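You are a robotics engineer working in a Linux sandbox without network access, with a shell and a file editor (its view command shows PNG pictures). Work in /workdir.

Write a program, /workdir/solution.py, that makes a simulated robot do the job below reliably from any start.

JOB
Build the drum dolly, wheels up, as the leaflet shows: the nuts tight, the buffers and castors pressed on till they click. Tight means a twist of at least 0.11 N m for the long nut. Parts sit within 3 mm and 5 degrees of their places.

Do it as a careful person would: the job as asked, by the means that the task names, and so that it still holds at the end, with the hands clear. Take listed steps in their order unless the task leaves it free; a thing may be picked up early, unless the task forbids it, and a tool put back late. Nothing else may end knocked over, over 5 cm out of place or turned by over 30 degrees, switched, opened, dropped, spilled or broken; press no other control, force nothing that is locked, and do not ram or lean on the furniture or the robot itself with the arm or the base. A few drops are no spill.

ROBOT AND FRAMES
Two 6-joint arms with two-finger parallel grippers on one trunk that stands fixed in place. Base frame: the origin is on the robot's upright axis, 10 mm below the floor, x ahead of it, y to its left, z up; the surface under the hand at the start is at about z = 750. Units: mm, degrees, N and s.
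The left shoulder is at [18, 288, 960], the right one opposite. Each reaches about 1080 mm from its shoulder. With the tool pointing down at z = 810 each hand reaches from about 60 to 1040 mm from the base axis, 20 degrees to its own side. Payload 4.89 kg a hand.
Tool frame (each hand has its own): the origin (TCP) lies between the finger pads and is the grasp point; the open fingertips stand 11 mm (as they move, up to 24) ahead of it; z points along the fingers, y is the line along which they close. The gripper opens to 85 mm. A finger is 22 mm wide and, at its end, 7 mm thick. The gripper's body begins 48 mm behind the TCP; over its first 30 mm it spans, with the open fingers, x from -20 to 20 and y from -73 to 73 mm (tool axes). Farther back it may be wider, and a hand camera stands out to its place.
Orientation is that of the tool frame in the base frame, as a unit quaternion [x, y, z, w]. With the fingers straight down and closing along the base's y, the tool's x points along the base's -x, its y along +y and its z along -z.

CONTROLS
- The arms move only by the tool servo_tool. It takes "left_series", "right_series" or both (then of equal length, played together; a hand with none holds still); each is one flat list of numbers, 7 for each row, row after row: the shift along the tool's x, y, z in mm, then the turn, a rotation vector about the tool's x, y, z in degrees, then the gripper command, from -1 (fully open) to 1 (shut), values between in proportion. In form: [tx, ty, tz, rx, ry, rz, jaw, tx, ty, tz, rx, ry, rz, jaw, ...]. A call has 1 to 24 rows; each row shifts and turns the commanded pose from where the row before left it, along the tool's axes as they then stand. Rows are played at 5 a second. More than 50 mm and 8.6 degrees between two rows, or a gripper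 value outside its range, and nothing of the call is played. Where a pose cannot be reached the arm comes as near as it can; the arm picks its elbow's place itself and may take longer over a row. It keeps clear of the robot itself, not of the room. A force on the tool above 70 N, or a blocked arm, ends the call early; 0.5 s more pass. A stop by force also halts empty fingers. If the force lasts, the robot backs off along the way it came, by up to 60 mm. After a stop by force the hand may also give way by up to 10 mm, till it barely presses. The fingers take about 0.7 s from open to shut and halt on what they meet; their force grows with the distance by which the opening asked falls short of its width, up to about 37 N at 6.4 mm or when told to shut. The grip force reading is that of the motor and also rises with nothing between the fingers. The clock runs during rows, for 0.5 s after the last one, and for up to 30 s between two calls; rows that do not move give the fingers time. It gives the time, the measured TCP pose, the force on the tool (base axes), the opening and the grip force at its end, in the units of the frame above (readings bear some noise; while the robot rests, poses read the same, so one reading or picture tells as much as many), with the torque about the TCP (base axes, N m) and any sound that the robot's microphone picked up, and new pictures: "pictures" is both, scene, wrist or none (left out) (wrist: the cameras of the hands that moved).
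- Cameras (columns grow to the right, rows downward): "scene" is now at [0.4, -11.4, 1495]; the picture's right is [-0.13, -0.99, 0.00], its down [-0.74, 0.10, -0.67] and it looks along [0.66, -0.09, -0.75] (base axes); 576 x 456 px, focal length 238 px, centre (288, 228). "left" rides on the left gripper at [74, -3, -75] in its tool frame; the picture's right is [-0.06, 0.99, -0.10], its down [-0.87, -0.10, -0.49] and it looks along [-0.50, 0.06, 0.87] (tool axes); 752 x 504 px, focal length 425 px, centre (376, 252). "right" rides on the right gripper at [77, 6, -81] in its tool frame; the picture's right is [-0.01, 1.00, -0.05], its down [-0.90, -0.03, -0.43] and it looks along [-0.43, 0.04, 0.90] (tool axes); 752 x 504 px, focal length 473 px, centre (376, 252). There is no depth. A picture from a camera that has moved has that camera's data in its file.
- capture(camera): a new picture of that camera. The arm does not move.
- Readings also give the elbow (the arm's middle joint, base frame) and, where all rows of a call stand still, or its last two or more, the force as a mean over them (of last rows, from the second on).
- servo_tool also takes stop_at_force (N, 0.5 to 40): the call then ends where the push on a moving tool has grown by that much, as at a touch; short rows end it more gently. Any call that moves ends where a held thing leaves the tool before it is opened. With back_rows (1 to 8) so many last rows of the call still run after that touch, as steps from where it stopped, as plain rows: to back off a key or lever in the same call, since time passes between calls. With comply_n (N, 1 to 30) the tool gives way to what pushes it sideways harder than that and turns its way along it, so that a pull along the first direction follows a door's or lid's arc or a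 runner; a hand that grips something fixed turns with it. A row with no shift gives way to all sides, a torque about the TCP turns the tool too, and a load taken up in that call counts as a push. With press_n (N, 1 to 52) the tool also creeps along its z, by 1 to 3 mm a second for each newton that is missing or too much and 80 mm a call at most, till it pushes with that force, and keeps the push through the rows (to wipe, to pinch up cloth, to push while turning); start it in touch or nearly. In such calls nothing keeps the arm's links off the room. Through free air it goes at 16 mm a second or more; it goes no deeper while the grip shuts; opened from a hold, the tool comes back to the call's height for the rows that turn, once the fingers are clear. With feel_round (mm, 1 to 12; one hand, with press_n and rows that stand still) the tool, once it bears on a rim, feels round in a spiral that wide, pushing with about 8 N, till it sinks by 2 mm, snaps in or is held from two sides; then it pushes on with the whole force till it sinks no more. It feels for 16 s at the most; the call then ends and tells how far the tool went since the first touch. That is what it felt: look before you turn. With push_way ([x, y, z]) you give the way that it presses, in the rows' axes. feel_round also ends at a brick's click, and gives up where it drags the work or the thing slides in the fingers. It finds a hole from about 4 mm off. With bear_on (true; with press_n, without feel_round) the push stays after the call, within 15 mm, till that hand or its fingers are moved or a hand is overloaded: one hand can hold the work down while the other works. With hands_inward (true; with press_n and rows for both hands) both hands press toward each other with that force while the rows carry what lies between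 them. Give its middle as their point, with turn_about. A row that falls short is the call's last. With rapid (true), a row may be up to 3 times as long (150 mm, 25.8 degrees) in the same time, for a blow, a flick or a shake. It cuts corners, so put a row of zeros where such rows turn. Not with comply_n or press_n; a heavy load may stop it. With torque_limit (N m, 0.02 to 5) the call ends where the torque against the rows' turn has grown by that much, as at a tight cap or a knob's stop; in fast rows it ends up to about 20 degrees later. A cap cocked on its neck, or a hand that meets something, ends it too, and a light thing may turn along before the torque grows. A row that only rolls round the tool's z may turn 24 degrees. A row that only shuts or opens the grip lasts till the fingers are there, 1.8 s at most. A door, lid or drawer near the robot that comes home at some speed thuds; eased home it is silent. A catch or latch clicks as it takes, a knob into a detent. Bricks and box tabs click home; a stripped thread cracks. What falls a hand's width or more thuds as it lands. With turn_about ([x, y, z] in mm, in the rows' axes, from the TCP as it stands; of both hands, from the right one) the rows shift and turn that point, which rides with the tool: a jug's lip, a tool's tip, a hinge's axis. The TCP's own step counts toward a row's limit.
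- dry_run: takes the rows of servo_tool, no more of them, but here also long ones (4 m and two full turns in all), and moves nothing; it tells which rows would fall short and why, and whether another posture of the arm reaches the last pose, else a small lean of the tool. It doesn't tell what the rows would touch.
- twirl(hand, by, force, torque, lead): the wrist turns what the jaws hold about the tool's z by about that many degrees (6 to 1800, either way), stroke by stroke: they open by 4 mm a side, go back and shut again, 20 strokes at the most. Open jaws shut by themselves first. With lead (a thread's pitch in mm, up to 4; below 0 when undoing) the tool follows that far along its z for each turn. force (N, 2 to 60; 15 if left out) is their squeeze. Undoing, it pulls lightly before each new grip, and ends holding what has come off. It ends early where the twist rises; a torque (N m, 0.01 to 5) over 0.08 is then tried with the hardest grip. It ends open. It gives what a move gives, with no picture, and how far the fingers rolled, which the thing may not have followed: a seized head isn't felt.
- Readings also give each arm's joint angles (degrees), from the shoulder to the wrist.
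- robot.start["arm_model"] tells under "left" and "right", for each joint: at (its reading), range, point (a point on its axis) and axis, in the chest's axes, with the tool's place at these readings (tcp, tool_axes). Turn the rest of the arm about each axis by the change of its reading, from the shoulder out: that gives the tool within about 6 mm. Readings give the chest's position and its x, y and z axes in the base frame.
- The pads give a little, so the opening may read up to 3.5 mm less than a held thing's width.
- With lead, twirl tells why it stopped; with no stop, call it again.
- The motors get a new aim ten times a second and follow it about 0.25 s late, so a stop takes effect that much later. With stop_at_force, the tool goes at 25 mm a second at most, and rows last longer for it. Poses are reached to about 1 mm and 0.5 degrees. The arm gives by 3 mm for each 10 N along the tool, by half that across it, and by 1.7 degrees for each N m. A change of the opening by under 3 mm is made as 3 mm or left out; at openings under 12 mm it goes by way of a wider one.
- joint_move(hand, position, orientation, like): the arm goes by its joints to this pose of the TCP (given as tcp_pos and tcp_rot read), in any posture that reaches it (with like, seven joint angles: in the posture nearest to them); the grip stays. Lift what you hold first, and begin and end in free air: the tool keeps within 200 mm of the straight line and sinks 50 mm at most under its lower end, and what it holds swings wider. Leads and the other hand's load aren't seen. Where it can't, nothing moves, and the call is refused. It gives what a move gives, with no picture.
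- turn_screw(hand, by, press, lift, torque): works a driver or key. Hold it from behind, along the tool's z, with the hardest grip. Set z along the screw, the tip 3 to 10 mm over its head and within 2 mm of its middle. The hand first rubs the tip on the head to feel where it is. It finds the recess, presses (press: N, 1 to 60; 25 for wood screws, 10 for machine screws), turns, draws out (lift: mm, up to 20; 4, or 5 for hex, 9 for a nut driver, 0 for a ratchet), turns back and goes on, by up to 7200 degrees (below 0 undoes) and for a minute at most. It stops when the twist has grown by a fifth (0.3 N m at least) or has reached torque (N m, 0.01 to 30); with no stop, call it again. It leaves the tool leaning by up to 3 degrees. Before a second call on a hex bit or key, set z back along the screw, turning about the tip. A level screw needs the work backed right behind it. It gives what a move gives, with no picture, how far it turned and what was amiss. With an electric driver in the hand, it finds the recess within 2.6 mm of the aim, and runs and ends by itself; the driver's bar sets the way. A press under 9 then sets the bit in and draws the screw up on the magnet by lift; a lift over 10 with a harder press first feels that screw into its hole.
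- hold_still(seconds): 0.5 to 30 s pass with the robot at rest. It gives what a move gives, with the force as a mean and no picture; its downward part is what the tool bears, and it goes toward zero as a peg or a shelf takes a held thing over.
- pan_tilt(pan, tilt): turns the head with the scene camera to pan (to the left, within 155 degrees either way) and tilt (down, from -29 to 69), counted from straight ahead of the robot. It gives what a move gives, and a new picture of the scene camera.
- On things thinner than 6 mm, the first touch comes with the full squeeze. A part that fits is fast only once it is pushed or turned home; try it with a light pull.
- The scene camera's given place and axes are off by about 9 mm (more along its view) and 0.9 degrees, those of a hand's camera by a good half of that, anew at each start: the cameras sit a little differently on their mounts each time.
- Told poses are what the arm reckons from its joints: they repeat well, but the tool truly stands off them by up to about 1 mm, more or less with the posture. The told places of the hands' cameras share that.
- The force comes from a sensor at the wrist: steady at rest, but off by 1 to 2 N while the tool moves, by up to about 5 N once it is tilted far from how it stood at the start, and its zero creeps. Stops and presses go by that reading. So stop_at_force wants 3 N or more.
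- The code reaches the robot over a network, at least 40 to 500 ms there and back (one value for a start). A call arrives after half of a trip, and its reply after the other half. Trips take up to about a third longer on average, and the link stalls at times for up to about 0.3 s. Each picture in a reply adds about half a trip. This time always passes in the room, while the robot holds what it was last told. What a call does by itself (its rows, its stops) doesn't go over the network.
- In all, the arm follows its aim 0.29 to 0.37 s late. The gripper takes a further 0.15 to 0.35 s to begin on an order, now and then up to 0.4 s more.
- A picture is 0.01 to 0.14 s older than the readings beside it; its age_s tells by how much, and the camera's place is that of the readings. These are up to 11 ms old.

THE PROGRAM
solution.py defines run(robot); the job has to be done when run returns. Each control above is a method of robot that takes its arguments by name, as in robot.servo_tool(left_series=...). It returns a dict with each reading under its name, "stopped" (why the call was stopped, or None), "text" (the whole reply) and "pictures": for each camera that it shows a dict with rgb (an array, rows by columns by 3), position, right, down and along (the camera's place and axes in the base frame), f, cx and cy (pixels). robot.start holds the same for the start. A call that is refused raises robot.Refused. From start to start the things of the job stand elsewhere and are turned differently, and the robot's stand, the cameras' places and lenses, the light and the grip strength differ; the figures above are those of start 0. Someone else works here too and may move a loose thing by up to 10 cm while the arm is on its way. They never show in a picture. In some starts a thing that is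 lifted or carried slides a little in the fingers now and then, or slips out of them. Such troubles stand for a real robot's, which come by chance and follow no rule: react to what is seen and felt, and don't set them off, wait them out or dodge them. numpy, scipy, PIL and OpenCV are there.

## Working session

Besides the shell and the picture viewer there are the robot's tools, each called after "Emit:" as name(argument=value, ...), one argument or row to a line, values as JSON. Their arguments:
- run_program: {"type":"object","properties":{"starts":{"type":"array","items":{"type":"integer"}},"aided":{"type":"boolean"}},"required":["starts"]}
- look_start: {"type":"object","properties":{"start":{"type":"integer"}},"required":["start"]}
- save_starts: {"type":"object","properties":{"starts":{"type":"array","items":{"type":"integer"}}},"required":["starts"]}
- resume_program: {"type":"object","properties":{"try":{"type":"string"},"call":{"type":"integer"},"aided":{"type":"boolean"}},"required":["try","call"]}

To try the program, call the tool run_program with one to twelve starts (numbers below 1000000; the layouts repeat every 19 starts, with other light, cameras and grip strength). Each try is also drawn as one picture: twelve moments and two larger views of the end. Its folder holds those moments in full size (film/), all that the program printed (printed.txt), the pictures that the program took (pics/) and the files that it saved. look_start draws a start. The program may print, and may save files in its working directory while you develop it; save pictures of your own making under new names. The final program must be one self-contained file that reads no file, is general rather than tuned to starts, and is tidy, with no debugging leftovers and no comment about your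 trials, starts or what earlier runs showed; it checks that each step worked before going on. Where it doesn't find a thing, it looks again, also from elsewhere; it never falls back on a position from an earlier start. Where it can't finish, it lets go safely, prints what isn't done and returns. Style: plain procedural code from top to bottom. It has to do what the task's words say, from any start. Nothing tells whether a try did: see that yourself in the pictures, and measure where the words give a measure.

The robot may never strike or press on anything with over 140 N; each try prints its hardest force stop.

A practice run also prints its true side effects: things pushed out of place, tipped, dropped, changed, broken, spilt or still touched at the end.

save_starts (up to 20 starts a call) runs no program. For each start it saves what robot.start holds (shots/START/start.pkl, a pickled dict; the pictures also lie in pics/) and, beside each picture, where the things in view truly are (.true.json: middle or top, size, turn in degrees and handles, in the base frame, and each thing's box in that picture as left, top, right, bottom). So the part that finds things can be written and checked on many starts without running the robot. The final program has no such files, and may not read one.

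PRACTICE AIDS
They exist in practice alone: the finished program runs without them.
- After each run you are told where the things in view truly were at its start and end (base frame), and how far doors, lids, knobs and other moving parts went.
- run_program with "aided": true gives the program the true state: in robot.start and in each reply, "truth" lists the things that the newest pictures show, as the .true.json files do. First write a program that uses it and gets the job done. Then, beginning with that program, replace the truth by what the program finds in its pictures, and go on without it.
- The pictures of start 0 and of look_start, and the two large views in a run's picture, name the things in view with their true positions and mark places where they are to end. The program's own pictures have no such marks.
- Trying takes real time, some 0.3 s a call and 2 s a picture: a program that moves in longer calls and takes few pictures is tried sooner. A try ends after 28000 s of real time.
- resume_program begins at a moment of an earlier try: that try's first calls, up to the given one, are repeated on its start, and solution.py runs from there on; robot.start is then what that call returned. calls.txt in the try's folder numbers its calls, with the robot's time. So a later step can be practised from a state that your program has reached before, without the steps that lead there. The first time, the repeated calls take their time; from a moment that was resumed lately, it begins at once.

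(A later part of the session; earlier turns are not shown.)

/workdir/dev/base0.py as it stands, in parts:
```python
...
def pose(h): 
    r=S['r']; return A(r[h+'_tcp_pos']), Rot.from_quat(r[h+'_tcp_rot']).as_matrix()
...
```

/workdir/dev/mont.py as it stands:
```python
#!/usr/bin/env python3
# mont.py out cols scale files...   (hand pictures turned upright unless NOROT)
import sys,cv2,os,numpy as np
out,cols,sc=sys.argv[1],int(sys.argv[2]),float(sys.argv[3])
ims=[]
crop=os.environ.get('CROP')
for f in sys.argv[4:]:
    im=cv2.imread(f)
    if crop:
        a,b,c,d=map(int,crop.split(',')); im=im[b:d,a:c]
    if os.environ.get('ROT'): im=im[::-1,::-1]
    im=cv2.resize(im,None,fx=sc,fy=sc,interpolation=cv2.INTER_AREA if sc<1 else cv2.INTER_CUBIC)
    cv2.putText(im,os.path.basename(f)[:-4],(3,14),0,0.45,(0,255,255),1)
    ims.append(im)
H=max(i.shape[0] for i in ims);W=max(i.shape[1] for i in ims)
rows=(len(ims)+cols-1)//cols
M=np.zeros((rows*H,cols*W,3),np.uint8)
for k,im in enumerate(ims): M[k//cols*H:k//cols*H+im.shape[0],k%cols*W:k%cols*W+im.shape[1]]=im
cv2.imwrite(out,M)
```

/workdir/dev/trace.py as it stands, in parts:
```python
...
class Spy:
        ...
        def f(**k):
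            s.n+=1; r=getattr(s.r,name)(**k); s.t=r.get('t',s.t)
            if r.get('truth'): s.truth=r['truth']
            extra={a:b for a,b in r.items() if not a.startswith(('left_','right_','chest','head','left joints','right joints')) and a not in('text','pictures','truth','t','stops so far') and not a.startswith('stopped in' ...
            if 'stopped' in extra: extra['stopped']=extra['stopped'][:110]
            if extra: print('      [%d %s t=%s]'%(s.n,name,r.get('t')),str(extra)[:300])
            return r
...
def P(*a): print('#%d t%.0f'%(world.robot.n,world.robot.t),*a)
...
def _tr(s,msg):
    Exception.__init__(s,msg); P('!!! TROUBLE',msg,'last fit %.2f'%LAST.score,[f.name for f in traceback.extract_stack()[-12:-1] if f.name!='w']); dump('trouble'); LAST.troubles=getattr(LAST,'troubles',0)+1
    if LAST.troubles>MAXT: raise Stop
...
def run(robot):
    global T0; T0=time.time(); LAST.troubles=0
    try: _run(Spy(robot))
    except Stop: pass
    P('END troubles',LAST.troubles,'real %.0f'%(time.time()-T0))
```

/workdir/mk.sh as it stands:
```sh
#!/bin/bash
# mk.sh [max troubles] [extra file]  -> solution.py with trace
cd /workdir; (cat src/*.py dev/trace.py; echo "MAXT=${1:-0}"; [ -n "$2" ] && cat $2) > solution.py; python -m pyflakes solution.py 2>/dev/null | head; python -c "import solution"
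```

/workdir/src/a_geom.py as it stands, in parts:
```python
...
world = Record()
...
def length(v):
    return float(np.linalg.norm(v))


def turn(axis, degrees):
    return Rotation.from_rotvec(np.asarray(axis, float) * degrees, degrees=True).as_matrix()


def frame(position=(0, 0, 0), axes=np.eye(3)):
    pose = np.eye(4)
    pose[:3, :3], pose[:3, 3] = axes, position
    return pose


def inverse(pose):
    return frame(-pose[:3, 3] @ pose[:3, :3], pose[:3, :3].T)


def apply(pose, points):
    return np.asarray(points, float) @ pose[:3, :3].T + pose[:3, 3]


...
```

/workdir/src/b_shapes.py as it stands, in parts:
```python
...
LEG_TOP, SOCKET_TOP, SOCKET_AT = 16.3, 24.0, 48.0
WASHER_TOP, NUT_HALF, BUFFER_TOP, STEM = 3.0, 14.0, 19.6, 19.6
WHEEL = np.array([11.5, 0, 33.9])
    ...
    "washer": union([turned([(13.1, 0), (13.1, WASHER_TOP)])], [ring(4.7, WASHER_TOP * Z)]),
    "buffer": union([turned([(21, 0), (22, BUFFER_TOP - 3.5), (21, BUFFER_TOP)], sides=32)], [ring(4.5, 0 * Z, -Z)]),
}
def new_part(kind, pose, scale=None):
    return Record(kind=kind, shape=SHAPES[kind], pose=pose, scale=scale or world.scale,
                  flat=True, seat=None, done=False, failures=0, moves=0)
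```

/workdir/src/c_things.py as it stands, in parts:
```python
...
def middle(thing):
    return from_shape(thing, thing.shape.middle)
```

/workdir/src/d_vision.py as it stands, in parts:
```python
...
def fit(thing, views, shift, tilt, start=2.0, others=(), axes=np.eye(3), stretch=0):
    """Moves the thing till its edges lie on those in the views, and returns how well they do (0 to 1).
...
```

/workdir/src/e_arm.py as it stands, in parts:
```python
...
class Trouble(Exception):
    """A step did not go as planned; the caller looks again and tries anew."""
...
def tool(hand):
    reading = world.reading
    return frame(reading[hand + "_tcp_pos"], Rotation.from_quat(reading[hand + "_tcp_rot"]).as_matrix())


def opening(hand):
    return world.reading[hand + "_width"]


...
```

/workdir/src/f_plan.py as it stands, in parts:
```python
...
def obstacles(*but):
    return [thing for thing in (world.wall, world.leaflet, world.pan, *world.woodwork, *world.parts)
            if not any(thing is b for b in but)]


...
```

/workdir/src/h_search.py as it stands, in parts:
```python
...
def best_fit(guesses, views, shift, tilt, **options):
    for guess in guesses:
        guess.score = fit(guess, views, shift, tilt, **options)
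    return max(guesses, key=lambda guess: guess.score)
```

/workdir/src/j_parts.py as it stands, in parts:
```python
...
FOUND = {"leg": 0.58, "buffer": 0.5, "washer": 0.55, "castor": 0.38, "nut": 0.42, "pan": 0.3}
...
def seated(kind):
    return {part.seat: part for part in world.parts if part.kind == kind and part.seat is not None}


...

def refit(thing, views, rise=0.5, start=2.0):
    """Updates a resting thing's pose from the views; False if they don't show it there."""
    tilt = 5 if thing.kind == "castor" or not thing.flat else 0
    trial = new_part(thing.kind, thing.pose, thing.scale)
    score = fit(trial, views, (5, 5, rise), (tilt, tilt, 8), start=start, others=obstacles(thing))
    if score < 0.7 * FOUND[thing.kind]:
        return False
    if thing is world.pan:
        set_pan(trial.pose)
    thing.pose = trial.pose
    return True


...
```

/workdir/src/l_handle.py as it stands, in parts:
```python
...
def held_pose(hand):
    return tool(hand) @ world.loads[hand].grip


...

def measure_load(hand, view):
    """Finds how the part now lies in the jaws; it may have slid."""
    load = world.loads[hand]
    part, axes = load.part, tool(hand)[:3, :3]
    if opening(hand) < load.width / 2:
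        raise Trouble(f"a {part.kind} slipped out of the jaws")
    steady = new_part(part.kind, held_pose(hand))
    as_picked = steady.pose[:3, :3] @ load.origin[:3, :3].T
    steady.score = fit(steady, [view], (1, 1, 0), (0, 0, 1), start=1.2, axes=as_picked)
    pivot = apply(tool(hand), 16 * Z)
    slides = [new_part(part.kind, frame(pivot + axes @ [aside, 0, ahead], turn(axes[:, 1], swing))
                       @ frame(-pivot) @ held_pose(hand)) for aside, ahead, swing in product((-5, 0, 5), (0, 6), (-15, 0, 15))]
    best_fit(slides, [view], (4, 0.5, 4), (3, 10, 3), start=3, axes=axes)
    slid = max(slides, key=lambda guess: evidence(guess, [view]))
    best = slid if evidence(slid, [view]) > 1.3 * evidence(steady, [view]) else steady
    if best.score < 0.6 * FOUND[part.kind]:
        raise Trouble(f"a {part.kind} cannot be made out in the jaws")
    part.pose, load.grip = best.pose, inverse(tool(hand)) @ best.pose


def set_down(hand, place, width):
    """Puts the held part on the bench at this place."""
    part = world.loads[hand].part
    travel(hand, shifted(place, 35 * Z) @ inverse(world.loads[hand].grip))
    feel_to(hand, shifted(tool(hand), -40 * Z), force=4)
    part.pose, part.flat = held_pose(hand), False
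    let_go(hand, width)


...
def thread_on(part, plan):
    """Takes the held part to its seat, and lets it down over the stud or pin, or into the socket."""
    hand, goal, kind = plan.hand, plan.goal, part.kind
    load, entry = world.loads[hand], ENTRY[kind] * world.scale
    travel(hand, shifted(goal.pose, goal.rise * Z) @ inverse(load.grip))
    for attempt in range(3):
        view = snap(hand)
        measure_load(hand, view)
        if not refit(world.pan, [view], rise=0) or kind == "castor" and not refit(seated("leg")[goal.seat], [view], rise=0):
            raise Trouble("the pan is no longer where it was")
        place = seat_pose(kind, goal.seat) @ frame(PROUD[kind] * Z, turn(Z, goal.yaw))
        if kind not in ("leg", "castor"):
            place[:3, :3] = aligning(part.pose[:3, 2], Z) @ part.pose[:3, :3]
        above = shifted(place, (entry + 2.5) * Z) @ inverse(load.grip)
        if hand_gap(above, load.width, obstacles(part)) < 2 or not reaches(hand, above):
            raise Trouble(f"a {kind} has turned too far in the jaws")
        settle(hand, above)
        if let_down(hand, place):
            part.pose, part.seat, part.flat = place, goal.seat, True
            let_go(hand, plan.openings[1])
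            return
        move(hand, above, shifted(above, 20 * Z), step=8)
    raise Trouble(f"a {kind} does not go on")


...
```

Emit:
run_program(
  starts=[5,0,9],
  aided=true,
)

```text
start 5: the program ran to its end; ended at 924 s after 368 calls; force stops 0; side effects: dl buffer3 is still touched; picture: runs/017_start5/film.png
truly, at the start (base frame, mm): dolly pan middle [646.0, 92.0, 774.0], turned -80.0 degrees; dolly leg middle [639.0, 266.0, 757.0], turned 4.0 degrees; thick washer middle [726.0, 445.0, 763.0], turned 93.0 degrees; dolly leg middle [602.0, 372.0, 757.0], turned 163.0 degrees; thick washer middle [731.0, 390.0, 763.0], turned -84.0 degrees; dolly leg middle [743.0, 517.0, 757.0], turned 176.0 degrees; thick washer middle [736.0, 333.0, 763.0], turned 96.0 degrees; dolly leg middle [620.0, 444.0, 757.0], turned -3.0 degrees; thick washer middle [738.0, 275.0, 763.0], turned 73.0 degrees; long nut middle [800.0, 396.0, 753.0], turned -42.0 degrees; swivel castor middle [699.0, -225.0, 758.0], turned -147.0 degrees; round buffer middle [849.0, -229.0, 755.0], turned 96.0 degrees; long nut middle [834.0, 329.0, 753.0], turned -126.0 degrees; swivel castor middle [682.0, -114.0, 758.0], turned 12.0 degrees; round buffer middle [525.0, -315.0, 755.0], turned -19.0 degrees; long nut middle [863.0, 385.0, 753.0], turned -149.0 degrees
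truly, at the end (base frame, mm): dolly pan middle [635.0, 91.0, 774.0], turned -81.0 degrees; dolly leg middle [699.0, 44.0, 784.0], turned -36.0 degrees; dolly leg middle [589.0, 28.0, 784.0], turned -126.0 degrees; dolly leg middle [571.0, 137.0, 784.0], turned 144.0 degrees; dolly leg middle [682.0, 155.0, 784.0], turned 53.0 degrees; long nut middle [800.0, 396.0, 753.0], turned -42.0 degrees; round buffer middle [654.0, -27.0, 783.0], turned 164.0 degrees; long nut middle [834.0, 329.0, 753.0], turned -126.0 degrees; round buffer middle [753.0, 109.0, 783.0], turned 52.0 degrees; long nut middle [863.0, 385.0, 753.0], turned -149.0 degrees; round buffer middle [616.0, 209.0, 783.0], turned -110.0 degrees; long nut middle [815.0, 266.0, 753.0], turned -120.0 degrees; round buffer middle [525.0, 66.0, 816.0], turned 172.0 degrees; drilled block middle [768.0, -191.0, 758.0], turned -90.0 degrees; ribbed strip middle [729.0, 362.0, 753.0], turned -85.0 degrees; folded blue shorts middle [554.0, 737.0, 769.0], turned -91.0 degrees
  6.2] w41.6
#347 t807 push 7 2.2s {} [548.5  74.1 805.2] F[1.2 1.6 6.3] w41.6
      [348 servo_tool t=824.5] {'the right tool went since the first touch': [0.7, -2.9, -1.1]}
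#348 t824 push 7 2.2s {'feel_round': 3} [549.5  70.9 804. ] F[ 4.  -0.5  7.1] w41.6
#349 t828 push 7 2.0s {} [549.3  71.2 804.1] F[ 3.2 -0.8  6. ] w41.6
#351 t830 load w41.6 moved [ 1.5 -0.3 -1.5] origin [ 1.6 -0.  -1.4] turn [-0.3  0.9 -1.6] 0.72 buffer [526.5  71.1 815.3] yaw 41.9 tilt 1.9 TRUE ?
#351 t830    refit True 0.99 pan [642.9  91.7 774.3] yaw 11.2 tilt 0.0 TRUE d=[-1.1  0.7  0.3] dz=[ 0.1 -0.4] yaw -80.0 tilt 0
#354 t836 settle [539.1  72.  809.7] F[7.1 2.1 5.8] w41.6 off [0.9 0.6 1.2] [-0.1 -0.1  0.1]
#355 t840 push 7 2.9s {} [539.1  71.9 809.7] F[7.  2.4 6.2] w41.6
      [356 servo_tool t=846.8] {'stopped': 'stopped in row 14 (right hand): it sank and bears again, or is held from two sides; the commanded pose is now ', 'the right tool went since the first touch': [3.7, 2.7, -5.7]}
#356 t847 push 7 2.9s {'feel_round': 3} [542.6  74.6 803.8] F[ 0.8 -0.5 -0.5] w41.6
#357 t850 push 7 2.2s {} [542.6  74.6 803.8] F[-0.7 -1.2  7.1] w41.6
      [358 servo_tool t=867.4] {'the right tool went since the first touch': [2.1, 2.4, -1.0]}
#358 t867 push 7 2.2s {'feel_round': 3} [545.   76.7 802.6] F[-2.8 -2.9  8.2] w41.6
#359 t870 push 7 2.0s {} [545.1  76.8 802.6] F[ 0.2 -1.3  5. ] w41.6
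#361 t873 load w41.6 moved [-0.4  0.3 -0.5] origin [-0.4  0.3 -0.5] turn [ 0. -0. -0.] 0.70 buffer [527.   68.6 815.1] yaw 42.0 tilt 0.1 TRUE ?
#361 t873    refit True 0.87 pan [642.1  89.3 774.3] yaw 11.2 tilt 0.0 TRUE d=[ 1.1 -1.7  0.3] dz=[ 0.1 -0.4] yaw -80.0 tilt 0
#362 t876 settle [536.7  68.8 808.3] F[ 1.2 -0.7 -1.2] w41.6 off [-0.1  0.2 -0.2] [-0.1 -0.  -0.1]
#363 t880 push 7 2.7s {} [538.4  69.4 807.4] F[ 3.1 -0.4  6.4] w41.6
#364 t883 push 7 2.6s {} [538.4  69.4 807.4] F[ 3.  -0.7  6.2] w41.6
      [365 servo_tool t=900.7] {'the right tool went since the first touch': [-1.1, 7.2, -4.8]}
#365 t901 push 7 2.6s {'feel_round': 3} [537.3  76.5 802.5] F[ 1.7 -2.8  4.2] w41.6
#366 t904 push 7 2.0s {} [537.2  76.5 802.5] F[ 1.8 -2.1  6.7] w41.6
      [367 servo_tool t=921.1] {'the right tool went since the first touch': [-0.5, 0.5, -0.6]}
#367 t921 push 7 2.0s {'feel_round': 3} [536.6  76.9 801.8] F[ 2.8 -2.4  4.5] w41.6
#368 t924 !!! TROUBLE a buffer does not go on last fit 0.87 ['_run_module_as_main', '_run_code', '<module>', 'run', 'run', 'advance', 'thread_on']
#368 t924 END troubles 2 real 866

start 0: the program ran to its end; ended at 460 s after 231 calls; force stops 0; side effects: dl buffer2 is still touched; picture: runs/017_start0/film.png
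truly, at the start (base frame, mm): dolly pan middle [683.0, -110.0, 779.0], turned -88.0 degrees; dolly leg middle [599.0, 101.0, 761.0], turned -73.0 degrees; thick washer middle [739.0, 267.0, 768.0], turned -87.0 degrees; dolly leg middle [896.0, 219.0, 761.0], turned -7.0 degrees; thick washer middle [742.0, 206.0, 768.0], turned 97.0 degrees; dolly leg middle [570.0, 302.0, 761.0], turned -10.0 degrees; thick washer middle [743.0, 146.0, 768.0], turned -89.0 degrees; dolly leg middle [588.0, 248.0, 761.0], turned -4.0 degrees; thick washer middle [747.0, 86.0, 768.0], turned 87.0 degrees; long nut middle [701.0, -434.0, 758.0], turned 113.0 degrees; swivel castor middle [699.0, -521.0, 762.0], turned -171.0 degrees; round buffer middle [813.0, 39.0, 760.0], turned -177.0 degrees; long nut middle [669.0, 175.0, 758.0], turned 163.0 degrees; swivel castor middle [945.0, -393.0, 762.0], turned 106.0 degrees; round buffer middle [840.0, 157.0, 760.0], turned 30.0 degrees; long nut middle [972.0, -517.0, 758.0], turned 31.0 degrees
truly, at the end (base frame, mm): dolly pan middle [683.0, -110.0, 779.0], turned -88.0 degrees; dolly leg middle [741.0, -164.0, 788.0], turned -44.0 degrees; dolly leg middle [626.0, -56.0, 788.0], turned 136.0 degrees; thick washer middle [742.0, 206.0, 768.0], turned 97.0 degrees; dolly leg middle [629.0, -168.0, 788.0], turned -134.0 degrees; thick washer middle [743.0, 146.0, 768.0], turned -89.0 degrees; dolly leg middle [738.0, -53.0, 788.0], turned 46.0 degrees; thick washer middle [747.0, 86.0, 768.0], turned 87.0 degrees; round buffer middle [813.0, 39.0, 760.0], turned -177.0 degrees; long nut middle [669.0, 175.0, 758.0], turned 163.0 degrees; round buffer middle [840.0, 157.0, 760.0], turned 30.0 degrees; swivel castor middle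 [596.0, -348.0, 762.0], turned 147.0 degrees; round buffer middle [801.0, -107.0, 822.0], turned 95.0 degrees; leaflet middle [960.0, -125.0, 898.0], turned -90.0 degrees; folded blue shorts middle [551.0, 529.0, 773.0], turned -89.0 degrees; folded blue shorts middle [555.0, 533.0, 757.0], turned -92.0 degrees
  758.] 0.52 | nut [960. 163. 758.] 0.60 | nut [669. 175. 758.] 0.55 | nut [ 702. -434.  758.] 0.60
#197 t389    refit True 0.85 leg [949.3 235.2 761.5] yaw -8.6 tilt 0.0 TRUE d=[-0.7  0.2  0.5] dz=[-0.1  0.1] yaw -9.0 tilt 0
#197 t389 inspect leg [949.3 235.2 761.5] yaw -8.6 tilt 0.0 TRUE d=[-0.7  0.2  0.5] dz=[-0.1  0.1] yaw -9.0 tilt 0
#197 t389 plan left seat 1 yaw 0 cost 4.3 lean 0 width 25.2 [39.2 39.2] point in tool [ 0. -0. 18.]
#199 t395    refit True 0.77 leg [949.6 234.5 761.5] yaw -8.6 tilt 0.0 TRUE d=[-0.4 -0.5  0.5] dz=[-0.1  0.1] yaw -9.0 tilt 0
#202 t400 grip [951.5 234.6 776.4] F[ 0.1 -0.1  1.3] w25.2 wanted [951.6 234.2 776.6] 25.2
#207 t410 load w25.2 moved [-0.1 -0.6  0. ] origin [-0.1 -0.6  0. ] turn [-0. -0. -0.] 0.80 leg [624.5 -55.  840.9] yaw 136.4 tilt 0.2 TRUE d=[-0.5  0.  -0.1] dz=[ 0.1 -0.3] yaw 136.0 tilt 0
#207 t410    refit True 0.63 pan [ 682.4 -110.1  779. ] yaw 1.5 tilt 0.0 TRUE d=[-0.6 -0.1  0. ] dz=[-0.1  0.1] yaw -88.0 tilt 0
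#208 t413 settle [623.7 -55.2 837.9] F[0.5 0.7 0.2] w25.2 off [-0.   0.1  0.7] [0.1 0.1 0.1]
#209 t418 push 7 4.8s {} [624.  -55.3 803.8] F[0.6 0.3 3.3] w25.2
#210 t420 push 7 1.2s {} [624.  -54.8 803.8] F[0.7 0.8 6.7] w25.2
#216 t429    refit True 0.58 pan [ 682.4 -110.3  779. ] yaw 1.6 tilt 0.0 TRUE d=[-0.6 -0.3  0. ] dz=[-0.1  0.1] yaw -88.0 tilt 0
#216 t429 seated leg [625.5 -55.7 788.7] yaw 136.5 tilt 0.0 TRUE d=[-0.5  0.3  0.7] dz=[0.1 0.4] yaw 136.0 tilt 0
#216 t429 === DONE leg 1 real 304
#222 t443    refit True 0.72 buffer [ 679.5 -356.6  758.7] yaw -1.5 tilt 0.0 TRUE ?
#222 t443 inspect buffer [ 679.5 -356.6  758.7] yaw -1.5 tilt 0.0 TRUE ?
#222 t443 plan right seat 0 yaw 60 cost 1.1 lean 0 width 41.9 [55.9 55.9] point in tool [ 0.   0.  14.7]
#224 t446    refit True 0.84 buffer [ 679.4 -356.7  758.7] yaw 2.1 tilt 0.0 TRUE d=[ 0.4  0.3 -1.3] dz=[-0.8 -1.8] yaw 36.0 tilt 0
#227 t452 grip [ 679.9 -357.2  777. ] F[-0.4 -0.6  0.7] w42.8 wanted [ 679.4 -356.7  776.5] 41.9
#231 t460 load w42.8 moved [-0.1  0.1  0.3] origin [-6.6 -0.1 -2.2] turn [  1.2 -41.5   0.3] 0.68 buffer [ 801.9 -107.   820.2] yaw 67.4 tilt 41.7 TRUE d=[ 0.9  0.  -1.8] dz=[-11.4   8.8] yaw 95.0 tilt 0
#231 t460    refit True 0.74 pan [ 682.9 -110.1  779. ] yaw 1.5 tilt 0.0 TRUE d=[-0.1 -0.1  0. ] dz=[-0.1  0.1] yaw -88.0 tilt 0
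#231 t460 !!! TROUBLE a buffer has turned too far in the jaws last fit 0.74 ['_run_module_as_main', '_run_code', '<module>', 'run', 'run', 'advance', 'thread_on']
#231 t460 END troubles 2 real 323

start 9: the program ran to its end; ended at 750 s after 351 calls; force stops 0; side effects: dl buffer0 is still touched; picture: runs/017_start9/film.png
truly, at the start (base frame, mm): dolly pan middle [632.0, 60.0, 763.0], turned -72.0 degrees; dolly leg middle [564.0, 275.0, 744.0], turned 2.0 degrees; thick washer middle [715.0, 432.0, 750.0], turned 95.0 degrees; dolly leg middle [578.0, 322.0, 744.0], turned 178.0 degrees; thick washer middle [725.0, 375.0, 750.0], turned 115.0 degrees; dolly leg middle [614.0, 373.0, 744.0], turned -6.0 degrees; thick washer middle [742.0, 320.0, 750.0], turned 103.0 degrees; dolly leg middle [490.0, 454.0, 744.0], turned -86.0 degrees; thick washer middle [751.0, 261.0, 750.0], turned -82.0 degrees; long nut middle [827.0, 426.0, 740.0], turned -126.0 degrees; swivel castor middle [906.0, -308.0, 745.0], turned 52.0 degrees; round buffer middle [576.0, 472.0, 742.0], turned -71.0 degrees; long nut middle [576.0, -321.0, 740.0], turned 18.0 degrees; swivel castor middle [655.0, -327.0, 745.0], turned -41.0 degrees; round buffer middle [571.0, -189.0, 742.0], turned -149.0 degrees; long nut middle [920.0, 344.0, 740.0], turned -132.0 degrees
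truly, at the end (base frame, mm): dolly pan middle [623.0, 54.0, 763.0], turned -73.0 degrees; dolly leg middle [583.0, -23.0, 774.0], turned -117.0 degrees; dolly leg middle [546.0, 94.0, 774.0], turned 152.0 degrees; dolly leg middle [664.0, 131.0, 774.0], turned 62.0 degrees; swivel castor middle [906.0, -308.0, 745.0], turned 52.0 degrees; round buffer middle [500.0, 13.0, 806.0], turned -26.0 degrees; long nut middle [576.0, -321.0, 740.0], turned 18.0 degrees; swivel castor middle [655.0, -327.0, 745.0], turned -41.0 degrees; round buffer middle [583.0, 179.0, 772.0], turned -135.0 degrees; swivel castor middle [824.0, -245.0, 745.0], turned -160.0 degrees; round buffer middle [662.0, -71.0, 772.0], turned 136.0 degrees; long nut middle [484.0, 201.0, 740.0], turned -84.0 degrees; swivel castor middle [765.0, -374.0, 745.0], turned 70.0 degrees; round buffer middle [748.0, 93.0, 772.0], turned -44.0 degrees; cup lid middle [521.0, -600.0, 744.0], turned 89.0 degrees; cup lid middle [606.0, -601.0, 744.0], turned 89.0 degrees
     [334 servo_tool t=678.0] {'the left tool went since the first touch': [-2.7, -1.5, -0.9]}
#334 t678 push 7 1.8s {'feel_round': 3} [518.7  15.5 792.3] F[-0.8 -2.8  2.8] w46.0
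#336 t680 load w46.0 moved [ 1.2 -0.2 -2.4] origin [ 2.   0.1 -1.8] turn [-0.8  5.6 -1.3] 0.80 buffer [506.6  18.2 808.8] yaw 49.9 tilt 5.7 TRUE d=[-0.4  0.2 -0.2] dz=[ 10.1 -10.5] yaw -26.0 tilt 26
#336 t680    refit True 0.89 pan [628.5  59.3 763.5] yaw 18.8 tilt 0.0 TRUE d=[-0.5  0.3  0.5] dz=[0.3 0.7] yaw -72.0 tilt 0
#338 t684 settle [513.8  15.2 800.2] F[-0.4 -4.6 -2.3] w46.0 off [-0.2 -0.4 -0.4] [ 0.1  0.2 -0. ]
#339 t687 push 7 2.9s {} [514.9  15.  799.2] F[ 0.5 -3.7  5.8] w46.0
#340 t691 push 7 2.7s {} [514.9  15.  799.1] F[ 0.6 -3.7  5.9] w46.0
      [341 servo_tool t=694.6] {'stopped': 'stopped in row 14 (left hand): it sank and bears again, or is held from two sides; the commanded pose is now t', 'the left tool went since the first touch': [1.4, 1.9, -6.5]}
#341 t695 push 7 2.7s {'feel_round': 3} [516.2  16.8 792.6] F[-1.  -4.9 -1.7] w46.0
#342 t697 push 7 1.9s {} [516.2  16.8 792.6] F[-2.4 -4.   6.8] w46.0
      [343 servo_tool t=703.0] {'stopped': 'stopped in row 10 (left hand): it sank and bears again, or is held from two sides; the commanded pose is now t', 'the left tool went since the first touch': [-1.5, -0.2, 0.1]}
#343 t703 push 7 1.9s {'feel_round': 3} [514.6  16.5 792.9] F[-3.2 -5.  -1.5] w46.0
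#345 t705 load w46.0 moved [-0.3  0.2 -0.2] origin [-0.3  0.2 -0.2] turn [-0.  0.  0.] 0.78 buffer [505.5  17.4 808.3] yaw 49.8 tilt 0.1 TRUE d=[-0.5  0.4  0.3] dz=[ 10.8 -11.1] yaw -26.0 tilt 20
#345 t705    refit True 0.93 pan [627.5  58.9 763.5] yaw 19.0 tilt 0.0 TRUE d=[-0.5 -0.1  0.5] dz=[0.3 0.7] yaw -72.0 tilt 0
#346 t707 settle [513.1  14.9 800.6] F[-1.3 -5.  -2.9] w46.0 off [0.4 0.2 0. ] [-0.1 -0.  -0. ]
#347 t711 push 7 2.9s {} [514.9  16.4 793.1] F[2.6 0.7 2.1] w46.0
#348 t713 push 7 2.0s {} [514.9  16.5 792.9] F[2.3 0.9 5.3] w46.0
      [349 servo_tool t=730.5] {'the left tool went since the first touch': [0.0, 2.5, -0.2]}
#349 t730 push 7 1.9s {'feel_round': 3} [514.9  18.9 792.4] F[-0.8  2.   3.6] w46.0
      [350 servo_tool t=747.5] {'the left tool went since the first touch': [-0.5, 1.5, -0.2]}
#350 t748 push 7 1.9s {'feel_round': 3} [514.3  20.6 792.1] F[7.  2.7 3.1] w46.0
#351 t750 !!! TROUBLE a buffer does not go on last fit 0.93 ['_run_module_as_main', '_run_code', '<module>', 'run', 'run', 'advance', 'thread_on']
#351 t750 END troubles 2 real 710
```

```bash
cd /workdir/runs; grep -h "TROUBLE\|END\|DONE" 017_*/printed.txt | cut -c1-250
```

```text
#79 t164 === DONE leg 3 real 119
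#103 t208 === DONE leg 0 real 150
#129 t263 === DONE leg 2 real 189
#136 t278 !!! TROUBLE a leg is no longer where it was last fit 0.15 ['_run_module_as_main', '_run_code', '<module>', 'run', 'run', 'advance', 'pick']
#216 t429 === DONE leg 1 real 304
#231 t460 !!! TROUBLE a buffer has turned too far in the jaws last fit 0.74 ['_run_module_as_main', '_run_code', '<module>', 'run', 'run', 'advance', 'thread_on']
#231 t460 END troubles 2 real 323
#81 t198 === DONE leg 3 real 134
#104 t247 === DONE leg 2 real 169
#127 t298 === DONE leg 0 real 206
#150 t349 === DONE leg 1 real 242
#184 t419 === DONE buffer 0 real 304
#218 t489 === DONE buffer 1 real 359
#232 t520 !!! TROUBLE a buffer has turned too far in the jaws last fit 0.56 ['_run_module_as_main', '_run_code', '<module>', 'run', 'run', 'advance', 'thread_on']
#328 t748 === DONE buffer 3 real 530
#368 t924 !!! TROUBLE a buffer does not go on last fit 0.87 ['_run_module_as_main', '_run_code', '<module>', 'run', 'run', 'advance', 'thread_on']
#368 t924 END troubles 2 real 866
#74 t162 === DONE leg 3 real 122
#80 t172 !!! TROUBLE a leg is no longer where it was last fit 0.05 ['_run_module_as_main', '_run_code', '<module>', 'run', 'run', 'advance', 'pick']
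#159 t332 === DONE leg 2 real 238
#183 t379 === DONE leg 0 real 274
#209 t431 === DONE leg 1 real 317
#243 t489 === DONE buffer 0 real 367
#278 t551 === DONE buffer 1 real 415
#312 t609 === DONE buffer 3 real 463
#351 t750 !!! TROUBLE a buffer does not go on last fit 0.93 ['_run_module_as_main', '_run_code', '<module>', 'run', 'run', 'advance', 'thread_on']
#351 t750 END troubles 2 real 710
```

```bash
cd /workdir/runs; grep -H "load w" 017_*/printed.txt | cut -c1-230 | sed 's/\/printed.txt//'; grep -h "buffer" 017_*/printed.txt | grep "inspect\|seated" | cut -c1-200; python ../dev/mont.py ../v/a.png 5 0.7 017_start0/d*load_buffer.jpg 017_start0/d*ins_buffer.jpg $(ls 017_start5/d*load_buffer.jpg | head -6) $(ls 017_start9/d*load_buffer.jpg | head -6) $(ls 017_start9/d*seat_buffer.jpg | head -1)
```

```text
017_start0:#66 t135 load w25.2 moved [ 0.3 -0.3  0. ] origin [ 0.3 -0.3  0. ] turn [ 0. -0. -0.] 0.75 leg [ 738.8 -164.8  842.1] yaw -43.5 tilt 0.1 TRUE d=[-0.2 -0.8  0.1] dz=[ 0.4 -0.3] yaw -44.0 tilt 0
017_start0:#93 t188 load w25.2 moved [ 0.3 -0.2  0. ] origin [ 0.3 -0.2  0. ] turn [ 0. -0. -0.] 0.79 leg [736.5 -52.9 841.6] yaw 46.6 tilt 0.1 TRUE d=[-0.5 -0.9  0.6] dz=[0.8 0.3] yaw 47.0 tilt 0
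017_start0:#117 t233 load w25.2 moved [ 0.2 -0.1  0. ] origin [ 0.2 -0.1  0. ] turn [-0. -0. -0.] 0.80 leg [ 629.  -168.   842.6] yaw -133.1 tilt 0.0 TRUE d=[ 0.  -0.   0.6] dz=[1.  1.2] yaw -133.0 tilt 0
017_start0:#207 t410 load w25.2 moved [-0.1 -0.6  0. ] origin [-0.1 -0.6  0. ] turn [-0. -0. -0.] 0.80 leg [624.5 -55.  840.9] yaw 136.4 tilt 0.2 TRUE d=[-0.5  0.  -0.1] dz=[ 0.1 -0.3] yaw 136.0 tilt 0
017_start0:#231 t460 load w42.8 moved [-0.1  0.1  0.3] origin [-6.6 -0.1 -2.2] turn [  1.2 -41.5   0.3] 0.68 buffer [ 801.9 -107.   820.2] yaw 67.4 tilt 41.7 TRUE d=[ 0.9  0.  -1.8] dz=[-11.4   8.8] yaw 95.0 tilt 0
017_start5:#69 t170 load w25.3 moved [ 0.2  0.5 -0. ] origin [ 0.2  0.5 -0. ] turn [-0.   0.   0.1] 0.74 leg [710.7  47.4 835.7] yaw -35.0 tilt 0.3 TRUE d=[-0.3  0.4 -0.3] dz=[-0.2 -0.6] yaw -35.0 tilt 0
017_start5:#94 t224 load w25.3 moved [-0.1  0.6 -0. ] origin [-0.1  0.6 -0. ] turn [ 0. -0. -0.] 0.77 leg [600.4  28.  836.5] yaw -125.2 tilt 0.3 TRUE d=[-0.6 -0.  -0.5] dz=[-0.4 -0.8] yaw -125.0 tilt 0
017_start5:#117 t275 load w25.3 moved [-0.5  0.5  0. ] origin [-0.5  0.5  0. ] turn [-0.  -0.  -0.2] 0.70 leg [691.5 158.2 837.5] yaw 54.9 tilt 0.3 TRUE d=[-0.5  0.2 -0.5] dz=[-0.5 -0.9] yaw 55.0 tilt 0
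017_start5:#140 t324 load w25.3 moved [-0.1  0.5  0. ] origin [-0.1  0.5  0. ] turn [ 0.  -0.   0.1] 0.79 leg [581.8 138.5 837.3] yaw 144.8 tilt 0.3 TRUE d=[-0.2  0.5 -0.7] dz=[-0.5 -0.9] yaw 145.0 tilt 0
017_start5:#164 t380 load w41.9 moved [-0.5  0.1  0. ] origin [-0.5  0.1  0. ] turn [0. 0. 0.] 0.57 buffer [764.4 112.5 817.2] yaw 69.8 tilt 0.2 TRUE d=[-0.6  0.5 -1.8] dz=[-0.4 -2.2] yaw 52.0 tilt 0
017_start5:#197 t444 load w42.9 moved [-0.3  0.1 -0. ] origin [-0.3  0.1 -0. ] turn [ 0.   0.  -0.1] 0.54 buffer [626.2 209.5 814.2] yaw 69.4 tilt 0.3 TRUE d=[-0.8  0.5 -0.8] dz=[-0.5 -2.1] yaw -110.0 tilt 0
017_start5:#232 t520 load w41.9 moved [-0.8  0.2  1.1] origin [-7.8  0.5 -1.9] turn [ -1.8 -45.6  -0.1] 0.56 buffer [665.7 -23.9 814.9] yaw 78.1 tilt 45.6 TRUE ?
017_start5:#309 t710 load w42.9 moved [0.  0.4 0. ] origin [0.  0.4 0. ] turn [ 0.  -0.   0.1] 0.59 buffer [665.4 -23.7 814.8] yaw 69.9 tilt 0.3 TRUE d=[-0.6  0.3 -1.2] dz=[-0.9 -2.6] yaw 165.0 tilt 1
017_start5:#341 t776 load w41.6 moved [-0.5  0.4  1.1] origin [-7.6  0.7 -2. ] turn [ -1.5 -47.2  -1.2] 0.59 buffer [527.   72.3 816.9] yaw 51.3 tilt 46.9 TRUE ?
017_start5:#351 t830 load w41.6 moved [ 1.5 -0.3 -1.5] origin [ 1.6 -0.  -1.4] turn [-0.3  0.9 -1.6] 0.72 buffer [526.5  71.1 815.3] yaw 41.9 tilt 1.9 TRUE ?
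017_start5:#361 t873 load w41.6 moved [-0.4  0.3 -0.5] origin [-0.4  0.3 -0.5] turn [ 0. -0. -0.] 0.70 buffer [527.   68.6 815.1] yaw 42.0 tilt 0.1 TRUE ?
017_start9:#65 t144 load w28.1 moved [0.  0.5 0. ] origin [0.  0.6 0. ] turn [ 0.  -0.   0.1] 0.84 leg [708.4  20.6 830.3] yaw -27.1 tilt 0.5 TRUE d=[-0.6  0.6  0.3] dz=[0.1 0.1] yaw -27.0 tilt 0
017_start9:#150 t313 load w28.1 moved [-0.1  0.4  0. ] origin [-0.1  0.4  0. ] turn [-0.  -0.   0.1] 0.85 leg [593.6 -16.8 831.3] yaw -116.7 tilt 0.2 TRUE d=[-0.4  0.2 -0.7] dz=[-0.6  0.3] yaw -117.0 tilt 0
017_start9:#173 t360 load w28.1 moved [-0.5  0.4  0. ] origin [-0.5  0.4  0. ] turn [-0.   0.  -0.1] 0.76 leg [669.5 137.9 830.3] yaw 63.1 tilt 0.3 TRUE d=[-0.5 -0.1  0.3] dz=[0.2 0.1] yaw 63.0 tilt 0
017_start9:#198 t409 load w28.1 moved [ 0.1  0.4 -0. ] origin [ 0.1  0.4 -0. ] turn [-0.   0.  -0.2] 0.84 leg [553.6  99.3 829.7] yaw 153.4 tilt 0.2 TRUE d=[-0.4  0.3 -0.3] dz=[-0.2 -0.4] yaw 153.0 tilt 0
017_start9:#223 t457 load w47.2 moved [ 0.3  0.3 -0. ] origin [ 0.3  0.3 -0. ] turn [-0.   0.   0.1] 0.72 buffer [754.8 102.4 808.3] yaw 48.5 tilt 0.2 TRUE ?
017_start9:#256 t511 load w47.2 moved [ 0.2 -0.1 -0. ] origin [ 0.2 -0.1 -0. ] turn [ 0.   0.  -0.2] 0.65 buffer [590.7 185.2 807.7] yaw 18.3 tilt 0.1 TRUE d=[-0.3  0.2 -1.3] dz=[-0.9 -1.8] yaw -134.0 tilt 0
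017_start9:#292 t576 load w47.2 moved [-0.4  0.1 -0. ] origin [-0.4  0.1 -0. ] turn [-0.  -0.   0.1] 0.75 buffer [673.  -64.3 807.8] yaw 47.7 tilt 0.3 TRUE ?
017_start9:#326 t637 load w46.4 moved [-1.7  0.4  1. ] origin [-8.3  0.6 -1.6] turn [ -1.  -42.6  -1.2] 0.65 buffer [507.3  18.6 806.3] yaw 56.6 tilt 42.5 TRUE d=[ 0.3  0.6 -2.7] dz=[-14.7   9.2] yaw -21.0 tilt 0
017_start9:#336 t680 load w46.0 moved [ 1.2 -0.2 -2.4] origin [ 2.   0.1 -1.8] turn [-0.8  5.6 -1.3] 0.80 buffer [506.6  18.2 808.8] yaw 49.9 tilt 5.7 TRUE d=[-0.4  0.2 -0.2] dz=[ 10.1 -10.5] yaw -26.0 tilt 26
017_start9:#345 t705 load w46.0 moved [-0.3  0.2 -0.2] origin [-0.3  0.2 -0.2] turn [-0.  0.  0.] 0.78 buffer [505.5  17.4 808.3] yaw 49.8 tilt 0.1 TRUE d=[-0.5  0.4  0.3] dz=[ 10.8 -11.1] yaw -26.0 tilt 20
#222 t443 inspect buffer [ 679.5 -356.6  758.7] yaw -1.5 tilt 0.0 TRUE ?
#155 t360 inspect buffer [ 524.9 -314.4  753.9] yaw -1.5 tilt 0.0 TRUE d=[-0.1  0.6 -1.1] dz=[-0.7 -1.5] yaw -19.0 tilt 0
#173 t400 seated buffer [763.  112.7 783.1] yaw 72.1 tilt 0.0 TRUE d=[-0.   0.7 -0.9] dz=[-0.4 -1.3] yaw 52.0 tilt 0
#184 t419 seated buffer [762.5 113.  781.9] yaw 72.3 tilt 0.0 TRUE d=[-0.5  1.  -1.1] dz=[-0.6 -1.5] yaw 52.0 tilt 0
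#188 t426 inspect buffer [ 605.1 -158.2  754. ] yaw 2.3 tilt 0.0 TRUE d=[ 0.1  0.8 -1. ] dz=[-0.6 -1.5] yaw -177.0 tilt 0
#208 t471 seated buffer [625.4 209.9 783.1] yaw 69.3 tilt 0.0 TRUE ?
#218 t489 seated buffer [625.3 210.1 781.9] yaw 67.9 tilt 0.0 TRUE d=[ 0.3  1.1 -1.1] dz=[-0.6 -1.5] yaw -110.0 tilt 0
#223 t501 inspect buffer [ 605.3 -327.4  753.8] yaw 1.8 tilt 0.0 TRUE ?
#300 t690 inspect buffer [ 849.  -228.4  753.7] yaw 0.8 tilt 0.0 TRUE d=[ 0.   0.6 -1.3] dz=[-0.9 -1.8] yaw 96.0 tilt 0
#318 t729 seated buffer [664.9 -26.2 783.1] yaw 72.9 tilt 0.0 TRUE d=[-0.1 -0.2 -0.9] dz=[-0.4 -1.3] yaw 165.0 tilt 0
#328 t748 seated buffer [665.3 -25.7 781.9] yaw 73.7 tilt 0.0 TRUE d=[-0.7  0.3 -1.1] dz=[-0.6 -1.5] yaw 165.0 tilt 0
#332 t756 inspect buffer [ 607.  -327.8  753.8] yaw 1.8 tilt 0.0 TRUE ?
#214 t441 inspect buffer [ 494.3 -259.   741. ] yaw -3.4 tilt 0.0 TRUE ?
#232 t473 seated buffer [756.5 100.6 773.1] yaw 49.6 tilt 0.0 TRUE ?
#243 t489 seated buffer [756.1 100.6 771.9] yaw 49.9 tilt 0.0 TRUE ?
#247 t496 inspect buffer [ 570.6 -189.3  740.6] yaw 0.1 tilt 0.0 TRUE d=[-0.4 -0.3 -1.4] dz=[-0.9 -1.9] yaw -149.0 tilt 0
#268 t536 seated buffer [590.6 184.9 773.1] yaw 20.7 tilt 0.0 TRUE d=[-0.4  0.9  0.1] dz=[ 0.6 -0.4] yaw -134.0 tilt 0
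#278 t551 seated buffer [590.3 184.6 771.9] yaw 16.9 tilt 0.0 TRUE d=[-0.7  0.6 -0.1] dz=[ 0.4 -0.6] yaw -134.0 tilt 0
#283 t560 inspect buffer [ 626.6 -224.5  740.7] yaw -0.3 tilt 0.0 TRUE ?
#301 t592 seated buffer [672.9 -64.6 773.1] yaw 51.3 tilt 0.0 TRUE ?
#312 t609 seated buffer [672.5 -65.  771.9] yaw 52.8 tilt 0.0 TRUE ?
#317 t620 inspect buffer [575.7 472.6 740.6] yaw -2.2 tilt 0.0 TRUE d=[-0.3  0.6 -1.4] dz=[-0.9 -1.9] yaw -71.0 tilt 0
```

View /workdir/v/a.png

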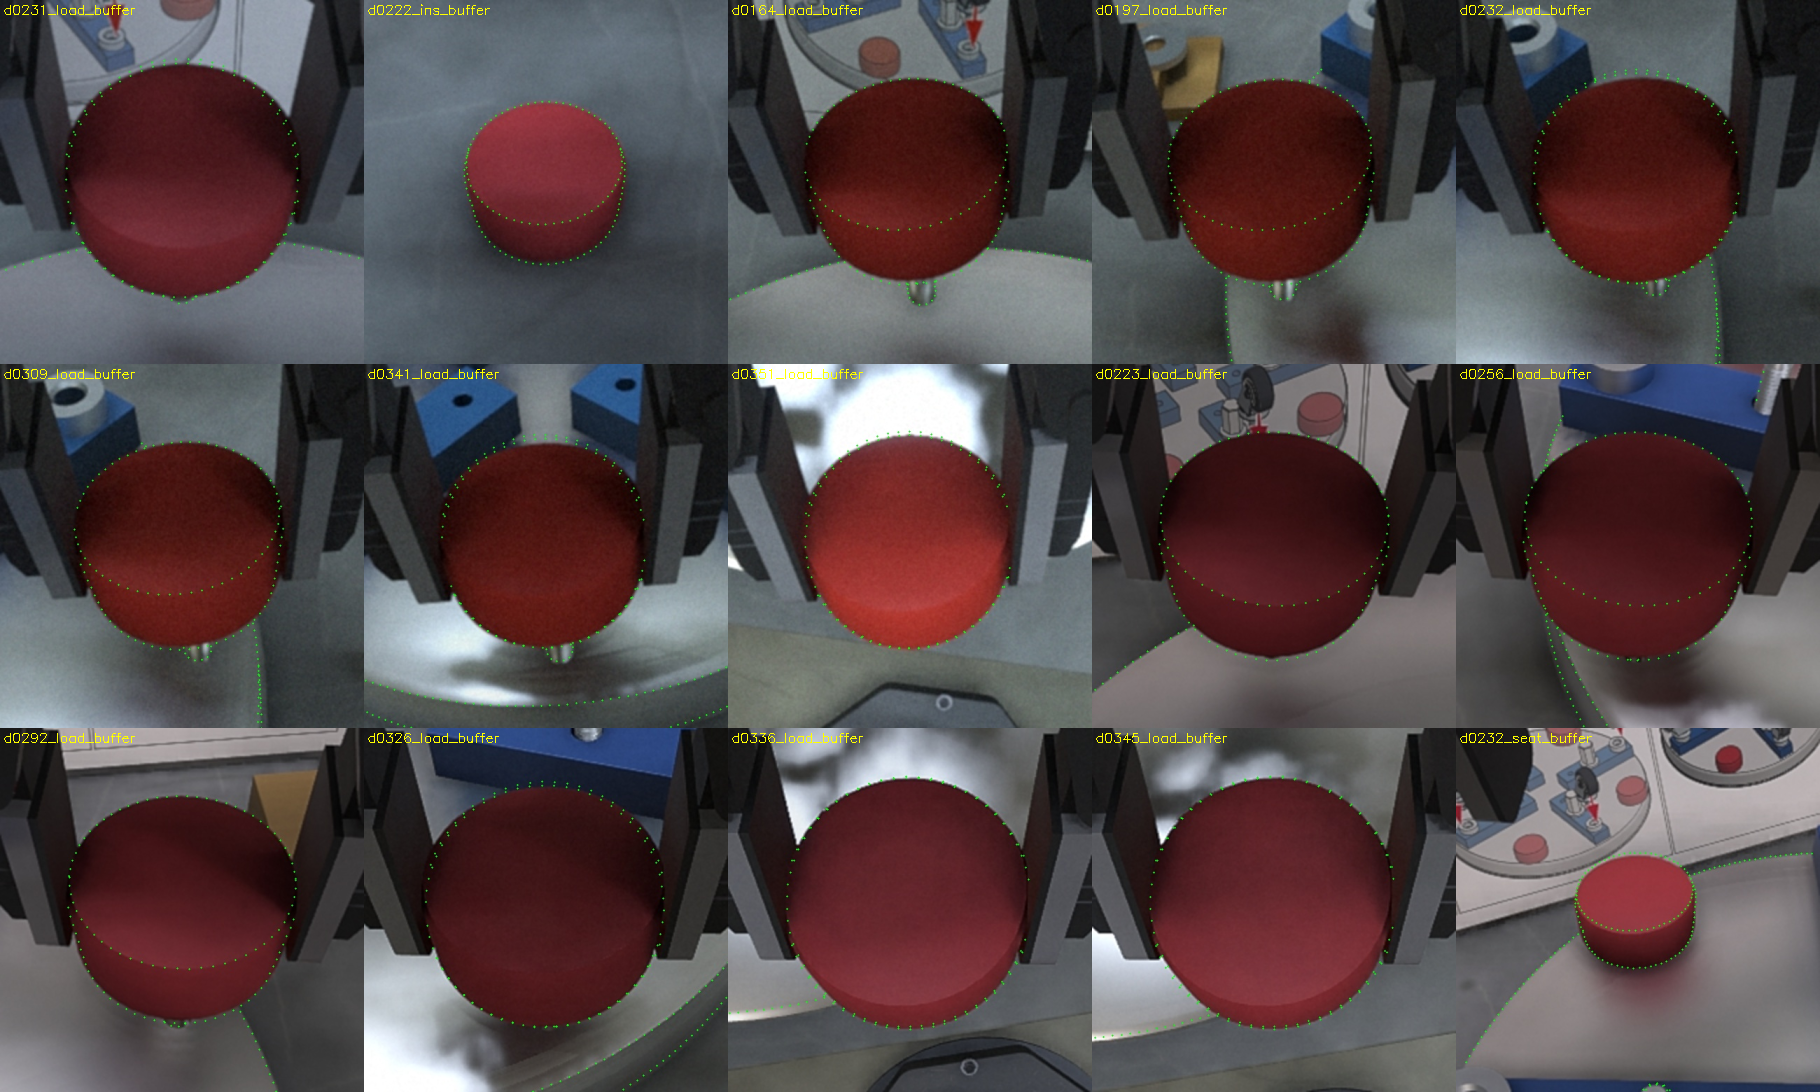

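```bash
cd /workdir && python - <<'E'
p='src/l_handle.py'; s=open(p).read()
old=s[s.index('def measure_load('):s.index('def set_down(')]
new='''def measure_load(hand, view):
    """Finds how the part now lies in the jaws; it may have slid."""
    load = world.loads[hand]
    part, axes = load.part, tool(hand)[:3, :3]
    if opening(hand) < load.width / 2:
        raise Trouble(f"a {part.kind} slipped out of the jaws")
    part.pose = held_pose(hand)
    seen = new_part(part.kind, part.pose)
    seen.score = fit(seen, [view], (1, 1, 0), (0, 0, 1), start=1.2, axes=part.pose[:3, :3] @ load.origin[:3, :3].T)
    if seen.score < 0.85 * FOUND[part.kind] or length(middle(seen) - middle(part)) > 1.4:
        pivot = apply(tool(hand), 16 * Z)
        seen = best_fit([new_part(part.kind, frame(pivot + axes @ [aside, 0, ahead], turn(axes[:, 1], swing))
                                  @ frame(-pivot) @ part.pose)
                         for aside, ahead, swing in product((-5, 0, 5), (0, 6), (-10, 0, 10))],
                        [view], (2, 0.5, 3), (1, 2, 1), start=3, axes=axes)
    if seen.score < 0.7 * FOUND[part.kind]:
        raise Trouble(f"a {part.kind} cannot be made out in the jaws")
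    part.pose, load.grip = seen.pose, inverse(tool(hand)) @ seen.pose


'''
s=s.replace(old,new)
s=s.replace('''        if not refit(world.pan, [view], rise=0) or kind == "castor" and not refit(seated("leg")[goal.seat], [view], rise=0):''','''        bearers = [world.pan] + [seated("leg")[goal.seat]] if kind == "castor" else [world.pan]
        if not all(refit(bearer, [view], rise=0, slack=0.1) for bearer in bearers):''')
open(p,'w').write(s)
p='src/j_parts.py'; s=open(p).read()
s=s.replace("def refit(thing, views, rise=0.5, start=2.0):","def refit(thing, views, rise=0.5, start=2.0, slack=1.0):")
s=s.replace("score = fit(trial, views, (5, 5, rise), (tilt, tilt, 8), start=start, others=obstacles(thing))",
"score = fit(trial, views, (5 * slack, 5 * slack, rise), (tilt, tilt, min(8, 300 / thing.shape.radius) * slack),\n                start=start, others=obstacles(thing))")
open(p,'w').write(s)
p='src/b_shapes.py'; s=open(p).read()
s=s.replace("3.0, 14.0, 19.6, 19.6","3.0, 14.0, 20.5, 19.6").replace("[(21, 0), (22, BUFFER_TOP - 3.5), (21, BUFFER_TOP)]","[(21.3, 0), (22, 15.7), (21, 19.2), (10, BUFFER_TOP)]")
open(p,'w').write(s)
p='dev/trace.py'; s=open(p).read()
s=s.replace("if f.name!='w']","if f.name not in('w','run','<module>','_run_code','_run_module_as_main')]")
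s=s.replace("    P('END troubles'","    print('.'*3000)\n    P('END troubles'")
open(p,'w').write(s)
E
sed -i "s/    print('.'\*3000)/    print(' '*3000)/" dev/trace.py
cat > dev/x_skip.py <<'E'
_undone=undone
def undone(kind): return 0 if kind in ('nut',) else _undone(kind)
E
./mk.sh 2 dev/x_skip.py
```

```text
(no output)
```

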